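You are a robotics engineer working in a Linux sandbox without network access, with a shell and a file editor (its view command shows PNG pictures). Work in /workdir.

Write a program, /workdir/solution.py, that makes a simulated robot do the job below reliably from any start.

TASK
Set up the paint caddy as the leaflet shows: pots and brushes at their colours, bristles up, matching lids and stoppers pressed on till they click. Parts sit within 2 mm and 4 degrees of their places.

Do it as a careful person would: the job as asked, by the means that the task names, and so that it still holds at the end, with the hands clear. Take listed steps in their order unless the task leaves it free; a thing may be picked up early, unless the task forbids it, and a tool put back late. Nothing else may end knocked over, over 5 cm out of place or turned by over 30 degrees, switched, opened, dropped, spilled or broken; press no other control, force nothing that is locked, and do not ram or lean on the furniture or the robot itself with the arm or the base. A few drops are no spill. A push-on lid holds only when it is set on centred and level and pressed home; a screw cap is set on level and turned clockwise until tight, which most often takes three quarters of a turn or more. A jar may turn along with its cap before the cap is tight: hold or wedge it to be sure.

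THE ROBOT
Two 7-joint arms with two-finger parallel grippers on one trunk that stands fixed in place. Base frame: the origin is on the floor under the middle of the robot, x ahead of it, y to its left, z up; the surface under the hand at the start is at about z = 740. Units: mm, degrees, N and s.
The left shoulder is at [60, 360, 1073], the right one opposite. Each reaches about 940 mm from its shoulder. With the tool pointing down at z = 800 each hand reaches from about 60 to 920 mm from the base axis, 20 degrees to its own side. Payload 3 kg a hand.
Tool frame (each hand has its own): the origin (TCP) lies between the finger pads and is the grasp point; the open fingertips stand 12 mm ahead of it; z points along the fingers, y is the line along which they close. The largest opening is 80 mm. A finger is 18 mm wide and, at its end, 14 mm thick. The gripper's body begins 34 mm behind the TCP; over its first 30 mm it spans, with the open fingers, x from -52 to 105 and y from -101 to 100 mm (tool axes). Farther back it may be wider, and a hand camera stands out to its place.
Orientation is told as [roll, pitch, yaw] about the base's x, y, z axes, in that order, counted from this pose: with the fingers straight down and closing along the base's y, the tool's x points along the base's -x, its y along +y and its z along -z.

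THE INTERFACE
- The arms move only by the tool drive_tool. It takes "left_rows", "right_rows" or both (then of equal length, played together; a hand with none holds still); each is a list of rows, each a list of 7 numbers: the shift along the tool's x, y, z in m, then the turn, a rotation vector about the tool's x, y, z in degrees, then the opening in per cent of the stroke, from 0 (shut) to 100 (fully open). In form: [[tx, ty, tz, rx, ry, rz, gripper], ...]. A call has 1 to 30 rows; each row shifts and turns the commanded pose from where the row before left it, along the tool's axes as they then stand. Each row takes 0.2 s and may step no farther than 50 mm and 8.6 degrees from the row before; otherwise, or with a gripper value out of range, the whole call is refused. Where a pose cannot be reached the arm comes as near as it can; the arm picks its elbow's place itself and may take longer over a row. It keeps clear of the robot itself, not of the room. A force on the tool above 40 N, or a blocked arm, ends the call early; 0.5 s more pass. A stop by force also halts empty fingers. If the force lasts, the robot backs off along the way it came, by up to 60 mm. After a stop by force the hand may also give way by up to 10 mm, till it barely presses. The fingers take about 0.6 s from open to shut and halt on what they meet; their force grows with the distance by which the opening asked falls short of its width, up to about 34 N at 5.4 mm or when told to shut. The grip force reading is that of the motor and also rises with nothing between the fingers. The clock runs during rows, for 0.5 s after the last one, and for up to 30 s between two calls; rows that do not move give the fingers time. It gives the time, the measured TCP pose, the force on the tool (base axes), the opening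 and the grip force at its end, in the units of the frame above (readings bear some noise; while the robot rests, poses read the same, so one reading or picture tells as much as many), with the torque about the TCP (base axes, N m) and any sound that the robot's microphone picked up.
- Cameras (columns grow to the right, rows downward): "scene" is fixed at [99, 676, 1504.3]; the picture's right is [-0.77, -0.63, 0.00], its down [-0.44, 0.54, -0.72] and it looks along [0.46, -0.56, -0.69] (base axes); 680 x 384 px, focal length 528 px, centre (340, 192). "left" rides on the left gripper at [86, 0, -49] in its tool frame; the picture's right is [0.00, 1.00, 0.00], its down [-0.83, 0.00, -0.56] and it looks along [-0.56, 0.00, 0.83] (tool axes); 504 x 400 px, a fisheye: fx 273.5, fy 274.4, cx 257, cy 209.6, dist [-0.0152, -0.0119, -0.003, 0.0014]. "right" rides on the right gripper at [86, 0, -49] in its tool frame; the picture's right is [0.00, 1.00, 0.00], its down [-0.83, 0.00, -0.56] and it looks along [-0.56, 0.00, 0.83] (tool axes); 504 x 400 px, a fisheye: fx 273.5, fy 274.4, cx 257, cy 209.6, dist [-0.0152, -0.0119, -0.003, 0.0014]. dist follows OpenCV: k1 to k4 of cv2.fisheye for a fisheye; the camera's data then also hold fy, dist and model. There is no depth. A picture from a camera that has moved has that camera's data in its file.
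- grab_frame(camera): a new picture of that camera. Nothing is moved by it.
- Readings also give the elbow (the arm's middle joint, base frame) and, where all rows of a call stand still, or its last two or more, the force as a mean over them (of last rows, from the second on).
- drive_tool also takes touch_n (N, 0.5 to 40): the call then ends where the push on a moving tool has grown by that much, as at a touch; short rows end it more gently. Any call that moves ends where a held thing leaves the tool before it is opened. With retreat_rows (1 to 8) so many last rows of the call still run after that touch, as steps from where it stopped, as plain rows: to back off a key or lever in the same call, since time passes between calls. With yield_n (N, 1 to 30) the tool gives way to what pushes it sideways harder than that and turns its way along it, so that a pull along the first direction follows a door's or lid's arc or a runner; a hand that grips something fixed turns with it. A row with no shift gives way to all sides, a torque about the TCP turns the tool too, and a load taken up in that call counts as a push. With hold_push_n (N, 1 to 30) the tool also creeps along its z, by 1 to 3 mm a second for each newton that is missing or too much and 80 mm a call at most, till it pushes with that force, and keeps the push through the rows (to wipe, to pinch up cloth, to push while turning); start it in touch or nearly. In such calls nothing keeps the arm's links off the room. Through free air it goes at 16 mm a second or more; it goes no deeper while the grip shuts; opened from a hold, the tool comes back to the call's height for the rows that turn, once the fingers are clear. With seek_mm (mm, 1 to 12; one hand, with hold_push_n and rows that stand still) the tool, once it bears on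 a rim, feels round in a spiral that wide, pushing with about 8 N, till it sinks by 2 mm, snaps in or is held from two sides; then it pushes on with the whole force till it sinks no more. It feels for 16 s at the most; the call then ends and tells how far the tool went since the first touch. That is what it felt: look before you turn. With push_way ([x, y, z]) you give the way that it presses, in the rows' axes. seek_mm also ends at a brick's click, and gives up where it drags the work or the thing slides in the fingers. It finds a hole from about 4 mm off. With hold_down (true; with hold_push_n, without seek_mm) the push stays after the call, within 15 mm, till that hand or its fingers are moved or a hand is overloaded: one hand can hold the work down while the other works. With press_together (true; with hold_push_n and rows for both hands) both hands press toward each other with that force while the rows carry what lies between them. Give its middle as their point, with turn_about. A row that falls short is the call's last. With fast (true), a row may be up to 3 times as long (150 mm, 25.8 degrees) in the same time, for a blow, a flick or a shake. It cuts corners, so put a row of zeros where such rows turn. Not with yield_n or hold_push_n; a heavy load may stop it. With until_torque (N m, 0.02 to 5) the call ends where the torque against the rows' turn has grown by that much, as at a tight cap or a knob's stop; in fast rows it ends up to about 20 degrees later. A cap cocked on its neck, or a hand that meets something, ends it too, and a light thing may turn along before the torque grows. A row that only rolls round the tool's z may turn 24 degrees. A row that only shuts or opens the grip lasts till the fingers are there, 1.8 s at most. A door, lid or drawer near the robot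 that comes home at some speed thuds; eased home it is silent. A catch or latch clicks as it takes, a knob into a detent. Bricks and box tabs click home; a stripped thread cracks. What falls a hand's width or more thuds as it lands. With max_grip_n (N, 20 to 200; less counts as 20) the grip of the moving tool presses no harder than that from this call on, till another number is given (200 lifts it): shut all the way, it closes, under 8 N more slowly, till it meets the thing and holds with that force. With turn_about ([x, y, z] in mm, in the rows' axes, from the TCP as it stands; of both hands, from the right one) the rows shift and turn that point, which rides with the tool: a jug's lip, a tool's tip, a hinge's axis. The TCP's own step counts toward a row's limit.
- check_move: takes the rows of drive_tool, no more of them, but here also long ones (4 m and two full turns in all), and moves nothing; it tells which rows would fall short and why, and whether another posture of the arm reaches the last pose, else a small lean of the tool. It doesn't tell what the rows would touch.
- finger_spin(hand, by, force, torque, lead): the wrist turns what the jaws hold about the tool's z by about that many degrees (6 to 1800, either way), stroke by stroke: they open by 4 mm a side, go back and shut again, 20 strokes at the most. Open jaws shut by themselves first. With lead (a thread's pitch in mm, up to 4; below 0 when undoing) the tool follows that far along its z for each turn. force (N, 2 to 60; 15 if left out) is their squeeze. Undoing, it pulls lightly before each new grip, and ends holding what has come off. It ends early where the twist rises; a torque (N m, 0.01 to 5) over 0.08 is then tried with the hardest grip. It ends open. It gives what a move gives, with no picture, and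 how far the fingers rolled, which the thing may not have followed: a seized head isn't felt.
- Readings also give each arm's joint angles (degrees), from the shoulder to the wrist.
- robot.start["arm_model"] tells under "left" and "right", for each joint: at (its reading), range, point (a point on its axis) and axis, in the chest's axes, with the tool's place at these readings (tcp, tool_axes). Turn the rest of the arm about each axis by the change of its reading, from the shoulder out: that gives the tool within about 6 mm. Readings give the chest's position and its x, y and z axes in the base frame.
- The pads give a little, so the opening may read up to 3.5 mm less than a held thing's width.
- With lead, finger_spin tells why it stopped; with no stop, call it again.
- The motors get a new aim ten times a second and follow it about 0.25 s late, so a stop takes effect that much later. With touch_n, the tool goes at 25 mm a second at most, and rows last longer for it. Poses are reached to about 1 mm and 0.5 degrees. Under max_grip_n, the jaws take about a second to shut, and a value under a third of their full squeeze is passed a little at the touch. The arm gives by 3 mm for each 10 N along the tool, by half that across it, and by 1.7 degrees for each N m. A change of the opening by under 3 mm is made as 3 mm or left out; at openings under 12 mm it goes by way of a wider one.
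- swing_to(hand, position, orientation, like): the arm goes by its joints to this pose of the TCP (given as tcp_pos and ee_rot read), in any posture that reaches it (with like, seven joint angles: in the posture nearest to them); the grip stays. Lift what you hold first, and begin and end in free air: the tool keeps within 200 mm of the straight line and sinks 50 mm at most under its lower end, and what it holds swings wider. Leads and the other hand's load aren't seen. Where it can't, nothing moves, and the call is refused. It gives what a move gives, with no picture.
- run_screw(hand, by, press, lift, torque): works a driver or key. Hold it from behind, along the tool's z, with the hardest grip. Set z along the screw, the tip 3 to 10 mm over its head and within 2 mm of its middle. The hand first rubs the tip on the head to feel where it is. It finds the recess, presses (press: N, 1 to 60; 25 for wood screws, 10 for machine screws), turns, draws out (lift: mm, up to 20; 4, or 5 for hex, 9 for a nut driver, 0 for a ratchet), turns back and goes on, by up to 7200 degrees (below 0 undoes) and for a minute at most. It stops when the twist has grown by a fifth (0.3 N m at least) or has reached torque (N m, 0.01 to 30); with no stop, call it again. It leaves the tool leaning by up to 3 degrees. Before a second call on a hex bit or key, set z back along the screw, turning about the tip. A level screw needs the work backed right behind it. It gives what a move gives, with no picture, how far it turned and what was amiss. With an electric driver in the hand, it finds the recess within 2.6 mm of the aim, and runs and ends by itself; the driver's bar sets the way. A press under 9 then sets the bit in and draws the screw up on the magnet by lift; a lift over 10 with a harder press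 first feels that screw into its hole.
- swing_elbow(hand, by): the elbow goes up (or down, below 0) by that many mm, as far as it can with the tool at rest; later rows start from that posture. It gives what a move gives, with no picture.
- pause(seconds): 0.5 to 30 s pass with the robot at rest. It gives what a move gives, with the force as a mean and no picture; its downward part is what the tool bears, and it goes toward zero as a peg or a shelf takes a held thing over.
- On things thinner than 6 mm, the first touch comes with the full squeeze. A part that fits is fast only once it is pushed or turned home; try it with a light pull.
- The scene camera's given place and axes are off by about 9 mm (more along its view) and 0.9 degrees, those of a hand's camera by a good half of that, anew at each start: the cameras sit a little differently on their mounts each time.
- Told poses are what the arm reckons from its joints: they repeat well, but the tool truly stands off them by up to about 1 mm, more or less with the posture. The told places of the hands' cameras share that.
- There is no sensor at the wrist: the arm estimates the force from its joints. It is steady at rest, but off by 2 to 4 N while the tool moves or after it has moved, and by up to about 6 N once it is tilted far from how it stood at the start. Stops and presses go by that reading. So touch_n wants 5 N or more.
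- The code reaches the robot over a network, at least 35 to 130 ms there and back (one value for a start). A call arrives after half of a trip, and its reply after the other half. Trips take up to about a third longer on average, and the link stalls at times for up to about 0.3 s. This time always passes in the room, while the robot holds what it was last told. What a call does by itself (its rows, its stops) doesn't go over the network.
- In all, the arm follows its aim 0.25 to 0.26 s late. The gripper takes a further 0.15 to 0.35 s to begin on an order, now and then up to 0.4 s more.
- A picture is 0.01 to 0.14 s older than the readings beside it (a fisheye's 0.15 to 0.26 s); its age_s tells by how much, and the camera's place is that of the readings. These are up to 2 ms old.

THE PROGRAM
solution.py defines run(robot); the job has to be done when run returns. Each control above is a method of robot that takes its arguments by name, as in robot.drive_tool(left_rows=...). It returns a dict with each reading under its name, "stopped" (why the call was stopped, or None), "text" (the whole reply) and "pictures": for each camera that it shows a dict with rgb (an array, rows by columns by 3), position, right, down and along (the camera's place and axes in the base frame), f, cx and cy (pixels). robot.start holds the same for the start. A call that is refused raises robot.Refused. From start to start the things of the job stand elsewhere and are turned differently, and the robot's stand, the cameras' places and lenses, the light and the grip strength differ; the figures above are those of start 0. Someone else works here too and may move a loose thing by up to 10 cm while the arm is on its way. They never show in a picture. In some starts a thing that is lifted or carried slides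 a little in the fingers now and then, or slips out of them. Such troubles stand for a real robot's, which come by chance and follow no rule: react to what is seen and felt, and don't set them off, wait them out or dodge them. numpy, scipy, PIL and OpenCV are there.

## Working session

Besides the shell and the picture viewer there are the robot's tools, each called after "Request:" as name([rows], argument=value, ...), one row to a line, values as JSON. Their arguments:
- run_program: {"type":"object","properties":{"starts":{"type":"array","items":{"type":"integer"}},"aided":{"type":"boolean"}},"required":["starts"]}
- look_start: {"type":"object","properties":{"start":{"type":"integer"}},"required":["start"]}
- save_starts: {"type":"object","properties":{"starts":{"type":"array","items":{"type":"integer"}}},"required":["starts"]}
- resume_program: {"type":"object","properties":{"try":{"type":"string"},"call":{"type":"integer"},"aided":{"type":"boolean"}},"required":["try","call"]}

Start 0 reads:
clock: 0.0
left_tcp_pos: [628.2, 297.2, 1062.4]
left_ee_rot: [0.0, 0.0, 0.0]
left_force: [0.0, 0.0, 0.0]
left_wrist_torque: [0.0, 0.0, 0.0]
left_width: 80.0
left_gripper_force: 0.0
left_joint angles: [3.6, 4.5, 2.8, 114.2, -0.2, 61.3, 6.5]
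left_elbow: [167.2, 348.9, 1380.9]
right_tcp_pos: [496.6, -222.5, 1000.3]
right_ee_rot: [0.0, 0.0, 0.0]
right_force: [0.0, 0.0, 0.0]
right_wrist_torque: [0.0, 0.0, 0.0]
right_width: 80.0
right_gripper_force: 0.1
right_joint angles: [11.1, -10.0, 6.3, 141.2, 1.4, 48.8, 16.4]
right_elbow: [84.1, -346.2, 1398.0]
chest position: [-0.1, 0.0, 1072.9]
chest axes: [[1.0, 0.0, 0.0], [0.0, 1.0, 0.0], [0.0, 0.0, 1.0]]
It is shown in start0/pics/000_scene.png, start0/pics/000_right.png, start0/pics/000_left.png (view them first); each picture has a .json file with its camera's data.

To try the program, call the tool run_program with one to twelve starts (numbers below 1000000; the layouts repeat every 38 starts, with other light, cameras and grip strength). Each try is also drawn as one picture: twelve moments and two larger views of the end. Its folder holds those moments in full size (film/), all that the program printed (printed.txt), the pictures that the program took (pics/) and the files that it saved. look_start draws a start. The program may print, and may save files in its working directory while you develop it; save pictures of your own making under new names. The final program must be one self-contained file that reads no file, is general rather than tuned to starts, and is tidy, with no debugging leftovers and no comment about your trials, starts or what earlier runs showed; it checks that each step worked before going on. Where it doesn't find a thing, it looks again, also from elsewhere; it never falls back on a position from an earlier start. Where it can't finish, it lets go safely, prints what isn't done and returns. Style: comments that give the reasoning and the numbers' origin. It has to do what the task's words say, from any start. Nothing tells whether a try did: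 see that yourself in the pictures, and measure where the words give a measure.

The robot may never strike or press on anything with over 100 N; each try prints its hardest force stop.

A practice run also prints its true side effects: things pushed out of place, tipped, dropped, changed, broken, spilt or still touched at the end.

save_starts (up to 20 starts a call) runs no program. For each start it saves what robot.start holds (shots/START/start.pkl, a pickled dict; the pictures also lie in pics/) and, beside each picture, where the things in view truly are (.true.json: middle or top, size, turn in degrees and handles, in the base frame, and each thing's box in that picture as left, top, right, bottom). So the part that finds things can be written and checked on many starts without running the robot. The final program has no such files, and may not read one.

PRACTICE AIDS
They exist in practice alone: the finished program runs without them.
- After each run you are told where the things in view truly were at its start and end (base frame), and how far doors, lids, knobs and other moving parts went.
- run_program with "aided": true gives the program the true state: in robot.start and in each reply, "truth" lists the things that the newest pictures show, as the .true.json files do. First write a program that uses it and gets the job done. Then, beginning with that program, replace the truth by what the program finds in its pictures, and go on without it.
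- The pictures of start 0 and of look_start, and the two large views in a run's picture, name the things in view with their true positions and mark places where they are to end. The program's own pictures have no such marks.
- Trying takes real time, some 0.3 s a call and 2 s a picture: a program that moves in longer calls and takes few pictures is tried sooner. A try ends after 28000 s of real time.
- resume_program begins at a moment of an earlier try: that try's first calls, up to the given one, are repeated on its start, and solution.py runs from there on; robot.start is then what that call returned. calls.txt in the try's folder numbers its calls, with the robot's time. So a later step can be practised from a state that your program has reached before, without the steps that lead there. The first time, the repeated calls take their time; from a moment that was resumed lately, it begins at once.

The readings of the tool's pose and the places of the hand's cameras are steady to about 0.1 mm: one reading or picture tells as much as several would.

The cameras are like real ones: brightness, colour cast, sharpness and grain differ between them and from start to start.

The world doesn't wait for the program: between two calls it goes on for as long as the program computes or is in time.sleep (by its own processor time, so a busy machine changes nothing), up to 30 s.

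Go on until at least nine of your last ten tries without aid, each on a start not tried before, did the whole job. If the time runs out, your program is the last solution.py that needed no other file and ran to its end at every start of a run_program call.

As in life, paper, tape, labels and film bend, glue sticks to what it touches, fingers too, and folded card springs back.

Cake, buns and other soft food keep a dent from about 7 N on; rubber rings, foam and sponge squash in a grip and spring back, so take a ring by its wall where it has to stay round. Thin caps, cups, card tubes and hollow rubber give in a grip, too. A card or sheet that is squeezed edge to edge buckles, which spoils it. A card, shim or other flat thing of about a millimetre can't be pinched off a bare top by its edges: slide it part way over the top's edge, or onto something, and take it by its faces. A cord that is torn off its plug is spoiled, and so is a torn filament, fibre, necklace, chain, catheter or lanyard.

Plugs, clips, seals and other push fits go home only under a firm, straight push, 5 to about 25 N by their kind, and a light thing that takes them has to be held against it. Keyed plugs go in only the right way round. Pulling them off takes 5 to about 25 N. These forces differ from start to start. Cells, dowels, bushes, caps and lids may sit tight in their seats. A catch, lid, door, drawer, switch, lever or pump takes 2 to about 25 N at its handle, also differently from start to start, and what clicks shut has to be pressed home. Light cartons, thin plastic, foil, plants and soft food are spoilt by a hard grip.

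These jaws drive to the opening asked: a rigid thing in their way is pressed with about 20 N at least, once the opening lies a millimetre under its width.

```bash
cd /workdir; ls -laR . | head -50; cat start0/pics/*.json; nproc; python3 -V
```

```text
.:
total 16
drwxr-xr-x  4 agent agent 4096 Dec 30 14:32 .
drwxr-xr-x 22 root  root  4096 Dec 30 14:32 ..
drwxr-xr-x  2 agent agent 4096 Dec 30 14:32 pics
drwxr-xr-x  3 agent agent 4096 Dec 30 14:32 start0

./pics:
total 8
drwxr-xr-x 2 agent agent 4096 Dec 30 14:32 .
drwxr-xr-x 4 agent agent 4096 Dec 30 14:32 ..

./start0:
total 12
drwxr-xr-x 3 agent agent 4096 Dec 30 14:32 .
drwxr-xr-x 4 agent agent 4096 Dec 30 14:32 ..
drwxr-xr-x 2 agent agent 4096 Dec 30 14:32 pics

./start0/pics:
total 1012
drwxr-xr-x 2 agent agent   4096 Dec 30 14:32 .
drwxr-xr-x 3 agent agent   4096 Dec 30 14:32 ..
-rw-r--r-- 1 agent agent    269 Jan  1  1970 000_left.json
-rw-r--r-- 1 agent agent 315002 Jan  1  1970 000_left.png
-rw-r--r-- 1 agent agent    270 Jan  1  1970 000_right.json
-rw-r--r-- 1 agent agent 285044 Jan  1  1970 000_right.png
-rw-r--r-- 1 agent agent    196 Jan  1  1970 000_scene.json
-rw-r--r-- 1 agent agent 412489 Jan  1  1970 000_scene.png
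{"position": [541.3, 296.7, 1111.9], "right": [0.0002, 1.0, -0.0002], "down": [0.8269, -0.0, 0.5624], "along": [0.5624, -0.0002, -0.8269], "f": 273.5, "cx": 257.0, "cy": 209.6, "fy": 274.4, "dist": [-0.0152, -0.0119, -0.003, 0.0014], "model": "fisheye", "age_s": 0.178}{"position": [411.6, -222.7, 1049.0], "right": [0.0001, 1.0, -0.0005], "down": [0.8272, 0.0002, 0.562], "along": [0.562, -0.0004, -0.8272], "f": 273.5, "cx": 257.0, "cy": 209.6, "fy": 274.4, "dist": [-0.0152, -0.0119, -0.003, 0.0014], "model": "fisheye", "age_s": 0.184}{"position": [99.0, 676.0, 1504.3], "right": [-0.7744, -0.6327, 0.0], "down": [-0.4374, 0.5354, -0.7225], "along": [0.4571, -0.5595, -0.6914], "f": 527.5, "cx": 340.0, "cy": 192.0, "age_s": 0.046}2
Python 3.13.15
```

View /workdir/start0/pics/000_scene.png

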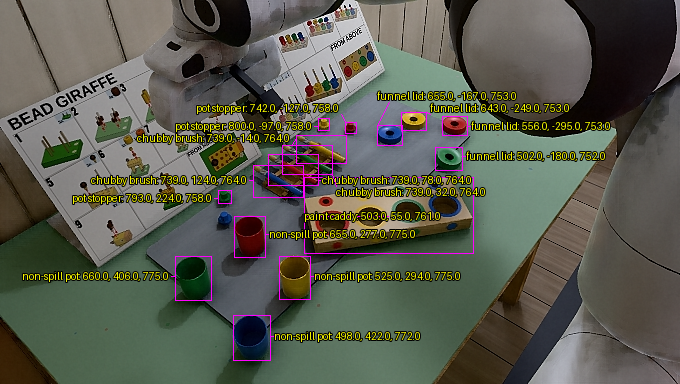

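View /workdir/start0/pics/000_right.png

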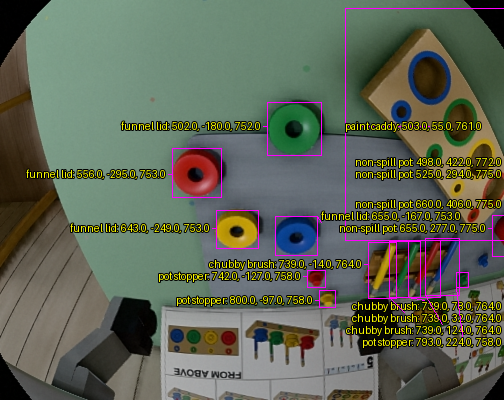

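View /workdir/start0/pics/000_left.png

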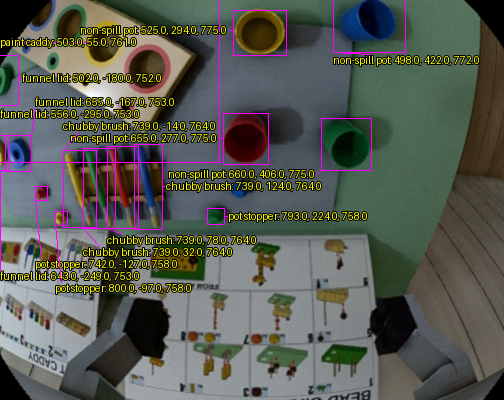

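Request:
save_starts(starts=[0,1,2,3,4,5,6,7,8,9,10,11,12,13,14,15,16,17,18,19])

```text
shots/0: start.pkl, pics/000_scene.true.json, pics/000_right.true.json, pics/000_left.true.json
shots/1: start.pkl, pics/000_scene.true.json, pics/000_right.true.json, pics/000_left.true.json
shots/2: start.pkl, pics/000_scene.true.json, pics/000_right.true.json, pics/000_left.true.json
shots/3: start.pkl, pics/000_scene.true.json, pics/000_right.true.json, pics/000_left.true.json
shots/4: start.pkl, pics/000_scene.true.json, pics/000_right.true.json, pics/000_left.true.json
shots/5: start.pkl, pics/000_scene.true.json, pics/000_right.true.json, pics/000_left.true.json
shots/6: start.pkl, pics/000_scene.true.json, pics/000_right.true.json, pics/000_left.true.json
shots/7: start.pkl, pics/000_scene.true.json, pics/000_right.true.json, pics/000_left.true.json
shots/8: start.pkl, pics/000_scene.true.json, pics/000_right.true.json, pics/000_left.true.json
shots/9: start.pkl, pics/000_scene.true.json, pics/000_right.true.json, pics/000_left.true.json
shots/10: start.pkl, pics/000_scene.true.json, pics/000_right.true.json, pics/000_left.true.json
shots/11: start.pkl, pics/000_scene.true.json, pics/000_right.true.json, pics/000_left.true.json
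shots/12: start.pkl, pics/000_scene.true.json, pics/000_right.true.json, pics/000_left.true.json
shots/13: start.pkl, pics/000_scene.true.json, pics/000_right.true.json, pics/000_left.true.json
shots/14: start.pkl, pics/000_scene.true.json, pics/000_right.true.json, pics/000_left.true.json
shots/15: start.pkl, pics/000_scene.true.json, pics/000_right.true.json, pics/000_left.true.json
shots/16: start.pkl, pics/000_scene.true.json, pics/000_right.true.json, pics/000_left.true.json
shots/17: start.pkl, pics/000_scene.true.json, pics/000_right.true.json, pics/000_left.true.json
shots/18: start.pkl, pics/000_scene.true.json, pics/000_right.true.json, pics/000_left.true.json
shots/19: start.pkl, pics/000_scene.true.json, pics/000_right.true.json, pics/000_left.true.json
```

Request:
look_start(start=1)

```text
clock: 0.0
left_tcp_pos: [588.1, 302.2, 1095.1]
left_ee_rot: [0.0, 0.0, 0.0]
left_force: [0.0, 0.0, 0.0]
left_wrist_torque: [0.0, 0.0, 0.0]
left_width: 80.0
left_gripper_force: 0.0
left_joint angles: [4.3, -3.8, 1.9, 119.5, 0.1, 64.3, 6.2]
left_elbow: [121.1, 352.8, 1394.1]
right_tcp_pos: [572.1, -260.8, 1004.8]
right_ee_rot: [0.0, 0.0, 0.0]
right_force: [0.0, 0.0, 0.0]
right_wrist_torque: [0.0, 0.0, 0.0]
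right_width: 80.0
right_gripper_force: 0.1
right_joint angles: [6.5, 0.1, 4.5, 128.8, 0.0, 51.1, 11.0]
right_elbow: [142.0, -343.9, 1388.7]
chest position: [0.0, -0.2, 1072.9]
chest axes: [[1.0, 0.0, 0.0], [0.0, 1.0, 0.0], [0.0, 0.0, 1.0]]
pictures: runs/002_start1/pics/000_scene.png, runs/002_start1/pics/000_right.png, runs/002_start1/pics/000_left.png
```

```bash
cd /workdir; ls -R shots/0 runs; for c in scene right left; do echo $c; cat shots/0/pics/000_$c.true.json; echo; done; python3 -c "
import pickle
s=pickle.load(open('shots/0/start.pkl','rb'))
for k,v in s.items():
    if k=='pictures':
        for c,p in v.items(): print(c,{a:(b if a!='rgb' else b.shape) for a,b in p.items()})
    else: print(k,repr(v))
"
```

```text
runs:
002_start1

runs/002_start1:
pics

runs/002_start1/pics:
000_left.json
000_left.png
000_right.json
000_right.png
000_scene.json
000_scene.png

shots/0:
pics
start.pkl

shots/0/pics:
000_left.json
000_left.png
000_left.true.json
000_right.json
000_right.png
000_right.true.json
000_scene.json
000_scene.png
000_scene.true.json
scene
{"time_s": 0.0, "things": [{"name": "paint caddy", "centre": [503.0, 55.0, 761.0], "size": [310.0, 120.0, 30.0], "yaw": -127.0, "tilt": 2, "foot_top_z": [740.0, 781.0], "box": [304, 177, 473, 253]}, {"name": "non-spill pot", "centre": [655.0, 277.0, 775.0], "size": [52.0, 52.0, 58.0], "yaw": -90.0, "tilt": 0, "foot_top_z": [746.0, 804.0], "box": [234, 216, 265, 257]}, {"name": "chubby brush", "centre": [739.0, 78.0, 764.0], "size": [13.0, 13.0, 143.0], "yaw": -90.0, "tilt": 90, "foot_top_z": [758.0, 771.0], "box": [268, 154, 318, 185]}, {"name": "non-spill pot", "centre": [525.0, 294.0, 775.0], "size": [52.0, 52.0, 58.0], "yaw": -76.0, "tilt": 0, "foot_top_z": [746.0, 804.0], "box": [279, 256, 310, 299]}, {"name":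 "chubby brush", "centre": [739.0, -14.0, 764.0], "size": [13.0, 13.0, 143.0], "yaw": -90.0, "tilt": 90, "foot_top_z": [758.0, 771.0], "box": [296, 135, 346, 163]}, {"name": "non-spill pot", "centre": [660.0, 406.0, 775.0], "size": [52.0, 52.0, 58.0], "yaw": 140.0, "tilt": 0, "foot_top_z": [746.0, 804.0], "box": [175, 256, 211, 300]}, {"name": "chubby brush", "centre": [739.0, 32.0, 764.0], "size": [13.0, 13.0, 143.0], "yaw": -90.0, "tilt": 90, "foot_top_z": [758.0, 771.0], "box": [282, 145, 332, 174]}, {"name": "non-spill pot", "centre": [498.0, 422.0, 772.0], "size": [52.0, 52.0, 58.0], "yaw": 170.0, "tilt": 9, "foot_top_z": [738.0, 807.0], "box": [233, 315, 270, 360]}, {"name": "chubby brush", "centre": [739.0, 124.0, 764.0], "size": [13.0, 13.0, 143.0], "yaw": -90.0, "tilt": 90, "foot_top_z": [758.0, 771.0], "box": [253, 165, 303, 197]}, {"name": "funnel lid", "centre": [556.0, -295.0, 753.0], "size": [58.0, 58.0, 15.0], "yaw": 127.0, "tilt": 0, "foot_top_z": [746.0, 761.0], "box": [442, 116, 467, 135]}, {"name": "pot stopper", "centre": [742.0, -127.0, 758.0], "size": [27.0, 27.0, 24.0], "yaw": -177.0, "tilt": 0, "foot_top_z": [746.0, 770.0], "box": [345, 122, 356, 133]}, {"name": "funnel lid", "centre": [643.0, -249.0, 753.0], "size": [58.0, 58.0, 15.0], "yaw": 177.0, "tilt": 0, "foot_top_z": [746.0, 761.0], "box": [401, 112, 426, 130]}, {"name": "pot stopper", "centre": [800.0, -97.0, 758.0], "size": [27.0, 27.0, 24.0], "yaw": 59.0, "tilt": 0, "foot_top_z": [746.0, 770.0], "box": [318, 118, 329, 130]}, {"name": "funnel lid", "centre": [502.0, -180.0, 752.0], "size": [58.0, 58.0, 15.0], "yaw": 86.0, "tilt": 10, "foot_top_z": [740.0, 765.0], "box": [435, 147, 462, 170]}, {"name": "pot stopper", "centre": [793.0, 224.0, 758.0], "size": [27.0, 27.0, 24.0], "yaw": 104.0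, "tilt": 0, "foot_top_z": [746.0, 770.0], "box": [218, 190, 231, 203]}, {"name": "funnel lid", "centre": [655.0, -167.0, 753.0], "size": [58.0, 58.0, 15.0], "yaw": 0.0, "tilt": 0, "foot_top_z": [746.0, 761.0], "box": [377, 125, 402, 145]}]}
right
{"time_s": 0.0, "things": [{"name": "paint caddy", "centre": [503.0, 55.0, 761.0], "size": [310.0, 120.0, 30.0], "yaw": -127.0, "tilt": 2, "foot_top_z": [740.0, 781.0], "box": [345, 8, 514, 240]}, {"name": "non-spill pot", "centre": [655.0, 277.0, 775.0], "size": [52.0, 52.0, 58.0], "yaw": -90.0, "tilt": 0, "foot_top_z": [746.0, 804.0], "box": [492, 215, 524, 256]}, {"name": "chubby brush", "centre": [739.0, 78.0, 764.0], "size": [13.0, 13.0, 143.0], "yaw": -90.0, "tilt": 90, "foot_top_z": [758.0, 771.0], "box": [408, 240, 440, 297]}, {"name": "non-spill pot", "centre": [525.0, 294.0, 775.0], "size": [52.0, 52.0, 58.0], "yaw": -76.0, "tilt": 0, "foot_top_z": [746.0, 804.0], "box": [519, 154, 552, 198]}, {"name": "chubby brush", "centre": [739.0, -14.0, 764.0], "size": [13.0, 13.0, 143.0], "yaw": -90.0, "tilt": 90, "foot_top_z": [758.0, 771.0], "box": [368, 242, 396, 298]}, {"name": "non-spill pot", "centre": [660.0, 406.0, 775.0], "size": [52.0, 52.0, 58.0], "yaw": 140.0, "tilt": 0, "foot_top_z": [746.0, 804.0], "box": [519, 215, 546, 252]}, {"name": "chubby brush", "centre": [739.0, 32.0, 764.0], "size": [13.0, 13.0, 143.0], "yaw": -90.0, "tilt": 90, "foot_top_z": [758.0, 771.0], "box": [389, 241, 420, 297]}, {"name": "non-spill pot", "centre": [498.0, 422.0, 772.0], "size": [52.0, 52.0, 58.0], "yaw": 170.0, "tilt": 9, "foot_top_z": [738.0, 807.0], "box": [546, 154, 553, 177]}, {"name": "chubby brush", "centre": [739.0, 124.0, 764.0], "size": [13.0, 13.0, 143.0], "yaw": -90.0, "tilt": 90, "foot_top_z": [758.0, 771.0], "box": [425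, 238, 459, 295]}, {"name": "funnel lid", "centre": [556.0, -295.0, 753.0], "size": [58.0, 58.0, 15.0], "yaw": 127.0, "tilt": 0, "foot_top_z": [746.0, 761.0], "box": [172, 148, 221, 197]}, {"name": "pot stopper", "centre": [742.0, -127.0, 758.0], "size": [27.0, 27.0, 24.0], "yaw": -177.0, "tilt": 0, "foot_top_z": [746.0, 770.0], "box": [307, 270, 325, 287]}, {"name": "funnel lid", "centre": [643.0, -249.0, 753.0], "size": [58.0, 58.0, 15.0], "yaw": 177.0, "tilt": 0, "foot_top_z": [746.0, 761.0], "box": [216, 210, 258, 248]}, {"name": "pot stopper", "centre": [800.0, -97.0, 758.0], "size": [27.0, 27.0, 24.0], "yaw": 59.0, "tilt": 0, "foot_top_z": [746.0, 770.0], "box": [319, 290, 335, 307]}, {"name": "funnel lid", "centre": [502.0, -180.0, 752.0], "size": [58.0, 58.0, 15.0], "yaw": 86.0, "tilt": 10, "foot_top_z": [740.0, 765.0], "box": [267, 102, 321, 155]}, {"name": "pot stopper", "centre": [793.0, 224.0, 758.0], "size": [27.0, 27.0, 24.0], "yaw": 104.0, "tilt": 0, "foot_top_z": [746.0, 770.0], "box": [456, 272, 468, 287]}, {"name": "funnel lid", "centre": [655.0, -167.0, 753.0], "size": [58.0, 58.0, 15.0], "yaw": 0.0, "tilt": 0, "foot_top_z": [746.0, 761.0], "box": [275, 216, 317, 255]}]}
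left
{"time_s": 0.0, "things": [{"name": "paint caddy", "centre": [503.0, 55.0, 761.0], "size": [310.0, 120.0, 30.0], "yaw": -127.0, "tilt": 2, "foot_top_z": [740.0, 781.0], "box": [-20, -75, 219, 162]}, {"name": "non-spill pot", "centre": [655.0, 277.0, 775.0], "size": [52.0, 52.0, 58.0], "yaw": -90.0, "tilt": 0, "foot_top_z": [746.0, 804.0], "box": [223, 113, 268, 164]}, {"name": "chubby brush", "centre": [739.0, 78.0, 764.0], "size": [13.0, 13.0, 143.0], "yaw": -90.0, "tilt": 90, "foot_top_z": [758.0, 771.0], "box": [107, 146, 138, 228]}, {"name": "non-spill pot", "centre": [525.0, 294.0, 775.0], "size": [52.0, 52.0, 58.0], "yaw": -76.0, "tilt": 0, "foot_top_z": [746.0, 804.0], "box": [233, 10, 286, 55]}, {"name": "chubby brush", "centre": [739.0, -14.0, 764.0], "size": [13.0, 13.0, 143.0], "yaw": -90.0, "tilt": 90, "foot_top_z": [758.0, 771.0], "box": [63, 150, 96, 227]}, {"name": "non-spill pot", "centre": [660.0, 406.0, 775.0], "size": [52.0, 52.0, 58.0], "yaw": 140.0, "tilt": 0, "foot_top_z": [746.0, 804.0], "box": [321, 118, 371, 170]}, {"name": "chubby brush", "centre": [739.0, 32.0, 764.0], "size": [13.0, 13.0, 143.0], "yaw": -90.0, "tilt": 90, "foot_top_z": [758.0, 771.0], "box": [83, 148, 115, 228]}, {"name": "non-spill pot", "centre": [498.0, 422.0, 772.0], "size": [52.0, 52.0, 58.0], "yaw": 170.0, "tilt": 9, "foot_top_z": [738.0, 807.0], "box": [333, -9, 405, 52]}, {"name": "chubby brush", "centre": [739.0, 124.0, 764.0], "size": [13.0, 13.0, 143.0], "yaw": -90.0, "tilt": 90, "foot_top_z": [758.0, 771.0], "box": [134, 144, 162, 229]}, {"name": "funnel lid", "centre": [556.0, -295.0, 753.0], "size": [58.0, 58.0, 15.0], "yaw": 127.0, "tilt": 0, "foot_top_z": [746.0, 761.0], "box": [-33, 98, -7, 139]}, {"name": "pot stopper", "centre": [742.0, -127.0, 758.0],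 "size": [27.0, 27.0, 24.0], "yaw": -177.0, "tilt": 0, "foot_top_z": [746.0, 770.0], "box": [35, 186, 47, 200]}, {"name": "funnel lid", "centre": [643.0, -249.0, 753.0], "size": [58.0, 58.0, 15.0], "yaw": 177.0, "tilt": 0, "foot_top_z": [746.0, 761.0], "box": [-15, 135, 9, 170]}, {"name": "pot stopper", "centre": [800.0, -97.0, 758.0], "size": [27.0, 27.0, 24.0], "yaw": 59.0, "tilt": 0, "foot_top_z": [746.0, 770.0], "box": [55, 211, 67, 225]}, {"name": "funnel lid", "centre": [502.0, -180.0, 752.0], "size": [58.0, 58.0, 15.0], "yaw": 86.0, "tilt": 10, "foot_top_z": [740.0, 765.0], "box": [-16, 55, 18, 105]}, {"name": "pot stopper", "centre": [793.0, 224.0, 758.0], "size": [27.0, 27.0, 24.0], "yaw": 104.0, "tilt": 0, "foot_top_z": [746.0, 770.0], "box": [207, 208, 224, 224]}, {"name": "funnel lid", "centre": [655.0, -167.0, 753.0], "size": [58.0, 58.0, 15.0], "yaw": 0.0, "tilt": 0, "foot_top_z": [746.0, 761.0], "box": [5, 135, 31, 171]}]}
stopped None
text 'clock: 0.0\nleft_tcp_pos: [628.2, 297.2, 1062.4]\nleft_ee_rot: [0.0, 0.0, 0.0]\nleft_force: [0.0, 0.0, 0.0]\nleft_wrist_torque: [0.0, 0.0, 0.0]\nleft_width: 80.0\nleft_gripper_force: 0.0\nleft_joint angles: [3.6, 4.5, 2.8, 114.2, -0.2, 61.3, 6.5]\nleft_elbow: [167.2, 348.9, 1380.9]\nright_tcp_pos: [496.6, -222.5, 1000.3]\nright_ee_rot: [0.0, 0.0, 0.0]\nright_force: [0.0, 0.0, 0.0]\nright_wrist_torque: [0.0, 0.0, 0.0]\nright_width: 80.0\nright_gripper_force: 0.1\nright_joint angles: [11.1, -10.0, 6.3, 141.2, 1.4, 48.8, 16.4]\nright_elbow: [84.1, -346.2, 1398.0]\nchest position: [-0.1, 0.0, 1072.9]\nchest axes: [[1.0, 0.0, 0.0], [0.0, 1.0, 0.0], [0.0, 0.0, 1.0]]'
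clock 0.0
left_tcp_pos [628.2, 297.2, 1062.4]
left_ee_rot [0.0, 0.0, 0.0]
left_force [0.0, 0.0, 0.0]
left_wrist_torque [0.0, 0.0, 0.0]
left_width 80.0
left_gripper_force 0.0
left_joint angles [3.6, 4.5, 2.8, 114.2, -0.2, 61.3, 6.5]
left_elbow [167.2, 348.9, 1380.9]
right_tcp_pos [496.6, -222.5, 1000.3]
right_ee_rot [0.0, 0.0, 0.0]
right_force [0.0, 0.0, 0.0]
right_wrist_torque [0.0, 0.0, 0.0]
right_width 80.0
right_gripper_force 0.1
right_joint angles [11.1, -10.0, 6.3, 141.2, 1.4, 48.8, 16.4]
right_elbow [84.1, -346.2, 1398.0]
chest position [-0.1, 0.0, 1072.9]
chest axes [[1.0, 0.0, 0.0], [0.0, 1.0, 0.0], [0.0, 0.0, 1.0]]
scene {'position': array([  99. ,  676. , 1504.3]), 'right': array([-0.7744, -0.6327,  0.    ]), 'down': array([-0.4374,  0.5354, -0.7225]), 'along': array([ 0.4571, -0.5595, -0.6914]), 'f': 527.5, 'cx': 340.0, 'cy': 192.0, 'age_s': 0.046, 'rgb': (384, 680, 3)}
right {'position': array([ 411.6, -222.7, 1049. ]), 'right': array([ 1.e-04,  1.e+00, -5.e-04]), 'down': array([8.272e-01, 2.000e-04, 5.620e-01]), 'along': array([ 5.620e-01, -4.000e-04, -8.272e-01]), 'f': 273.5, 'cx': 257.0, 'cy': 209.6, 'fy': 274.4, 'dist': array([-0.0152, -0.0119, -0.003 ,  0.0014]), 'model': 'fisheye', 'age_s': 0.184, 'rgb': (400, 504, 3)}
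left {'position': array([ 541.3,  296.7, 1111.9]), 'right': array([ 2.e-04,  1.e+00, -2.e-04]), 'down': array([ 0.8269, -0.    ,  0.5624]), 'along': array([ 5.624e-01, -2.000e-04, -8.269e-01]), 'f': 273.5, 'cx': 257.0, 'cy': 209.6, 'fy': 274.4, 'dist': array([-0.0152, -0.0119, -0.003 ,  0.0014]), 'model': 'fisheye', 'age_s': 0.178, 'rgb': (400, 504, 3)}
arm_model {'left': {'at': [3.6, 4.54, 2.78, 114.17, -0.24, 61.28, 6.48], 'range': [[-164.0, 164.0], [-99.0, 99.0], [-164.0, 164.0], [6.0, 174.0], [-164.0, 164.0], [-33.0, 179.0], [-209.0, 119.0]], 'point': [[60.0, 360.0, 0.0], [60.0, 360.0, 0.0], [85.0, 358.4, 315.0], [166.7, 349.3, 308.5], [540.8, 307.1, 196.4], [540.8, 307.1, 196.4], [628.2, 297.2, 89.4]], 'axis': [[0.0, 0.0, -1.0], [0.0627, 0.998, 0.0], [-0.079, 0.005, -0.9969], [0.1108, 0.9938, -0.0038], [-0.8715, 0.0991, 0.4803], [0.1129, 0.9936, -0.0001], [-0.0002, 0.0001, 1.0]], 'slides': [False, False, False, False, False, False, False], 'tcp': [628.2, 297.2, -10.6], 'tool_axes': [[-1.0, 0.0001, -0.0002], [0.0001, 1.0, -0.0001], [0.0002, -0.0001, -1.0]]}, 'right': {'at': [11.13, -9.99, 6.32, 141.19, 1.45, 48.76, 16.39], 'range': [[-164.0, 164.0], [-99.0, 99.0], [-164.0, 164.0], [6.0, 174.0], [-164.0, 164.0], [-33.0, 179.0], [-209.0, 119.0]], 'point': [[60.0, -360.0, 0.0], [60.0, -360.0, 0.0], [6.2, -370.6, 311.2], [83.7, -346.1, 325.4], [412.2, -247.2, 134.2], [412.2, -247.2, 134.2], [496.6, -222.4, 27.2]], 'axis': [[0.0, 0.0, 1.0], [-0.1931, 0.9812, 0.0], [-0.1702, -0.0335, 0.9848], [-0.2983, 0.9543, -0.0191], [0.7212, 0.2123, -0.6594], [-0.2825, 0.9593, -0.0001], [-0.0001, -0.0002, -1.0]], 'slides': [False, False, False, False, False, False, False], 'tcp': [496.6, -222.4, -72.8], 'tool_axes': [[-1.0, -0.0002, 0.0001], [-0.0002, 1.0, -0.0002], [-0.0001, -0.0002,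 -1.0]]}}
```

Request:
save_starts(starts=[20,21,22,23,24,25,26,27,28,29,30,31,32,33,34,35,36,37])

```text
shots/20: start.pkl, pics/000_scene.true.json, pics/000_right.true.json, pics/000_left.true.json
shots/21: start.pkl, pics/000_scene.true.json, pics/000_right.true.json, pics/000_left.true.json
shots/22: start.pkl, pics/000_scene.true.json, pics/000_right.true.json, pics/000_left.true.json
shots/23: start.pkl, pics/000_scene.true.json, pics/000_right.true.json, pics/000_left.true.json
shots/24: start.pkl, pics/000_scene.true.json, pics/000_right.true.json, pics/000_left.true.json
shots/25: start.pkl, pics/000_scene.true.json, pics/000_right.true.json, pics/000_left.true.json
shots/26: start.pkl, pics/000_scene.true.json, pics/000_right.true.json, pics/000_left.true.json
shots/27: start.pkl, pics/000_scene.true.json, pics/000_right.true.json, pics/000_left.true.json
shots/28: start.pkl, pics/000_scene.true.json, pics/000_right.true.json, pics/000_left.true.json
shots/29: start.pkl, pics/000_scene.true.json, pics/000_right.true.json, pics/000_left.true.json
shots/30: start.pkl, pics/000_scene.true.json, pics/000_right.true.json, pics/000_left.true.json
shots/31: start.pkl, pics/000_scene.true.json, pics/000_right.true.json, pics/000_left.true.json
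shots/32: start.pkl, pics/000_scene.true.json, pics/000_right.true.json, pics/000_left.true.json
shots/33: start.pkl, pics/000_scene.true.json, pics/000_right.true.json, pics/000_left.true.json
shots/34: start.pkl, pics/000_scene.true.json, pics/000_right.true.json, pics/000_left.true.json
shots/35: start.pkl, pics/000_scene.true.json, pics/000_right.true.json, pics/000_left.true.json
shots/36: start.pkl, pics/000_scene.true.json, pics/000_right.true.json, pics/000_left.true.json
shots/37: start.pkl, pics/000_scene.true.json, pics/000_right.true.json, pics/000_left.true.json
```

```bash
cd /workdir; mkdir -p dev v; cat > dev/mont.py <<'E'
import pickle,sys,numpy as np,cv2
def L(i): return pickle.load(open(f'/workdir/shots/{i}/start.pkl','rb'))
for k in range(0,38,6):
    ims=[]
    for i in range(k,min(k+6,38)):
        im=L(i)['pictures']['scene']['rgb'].copy()
        cv2.putText(im,str(i),(5,25),0,0.9,(255,255,0),2)
        ims.append(im)
    while len(ims)<6: ims.append(np.zeros_like(ims[0]))
    m=np.vstack([np.hstack(ims[j:j+2]) for j in (0,2,4)])
    cv2.imwrite(f'/workdir/v/m{k}.png',m[...,::-1])
s=L(0)
for c in s['pictures']:
    im=s['pictures'][c]['rgb']
    cv2.imwrite(f'/workdir/v/s0_{c}.png',cv2.resize(im[...,::-1],None,fx=2.5,fy=2.5,interpolation=cv2.INTER_CUBIC))
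E
python3 dev/mont.py
```

```text
(no output)
```

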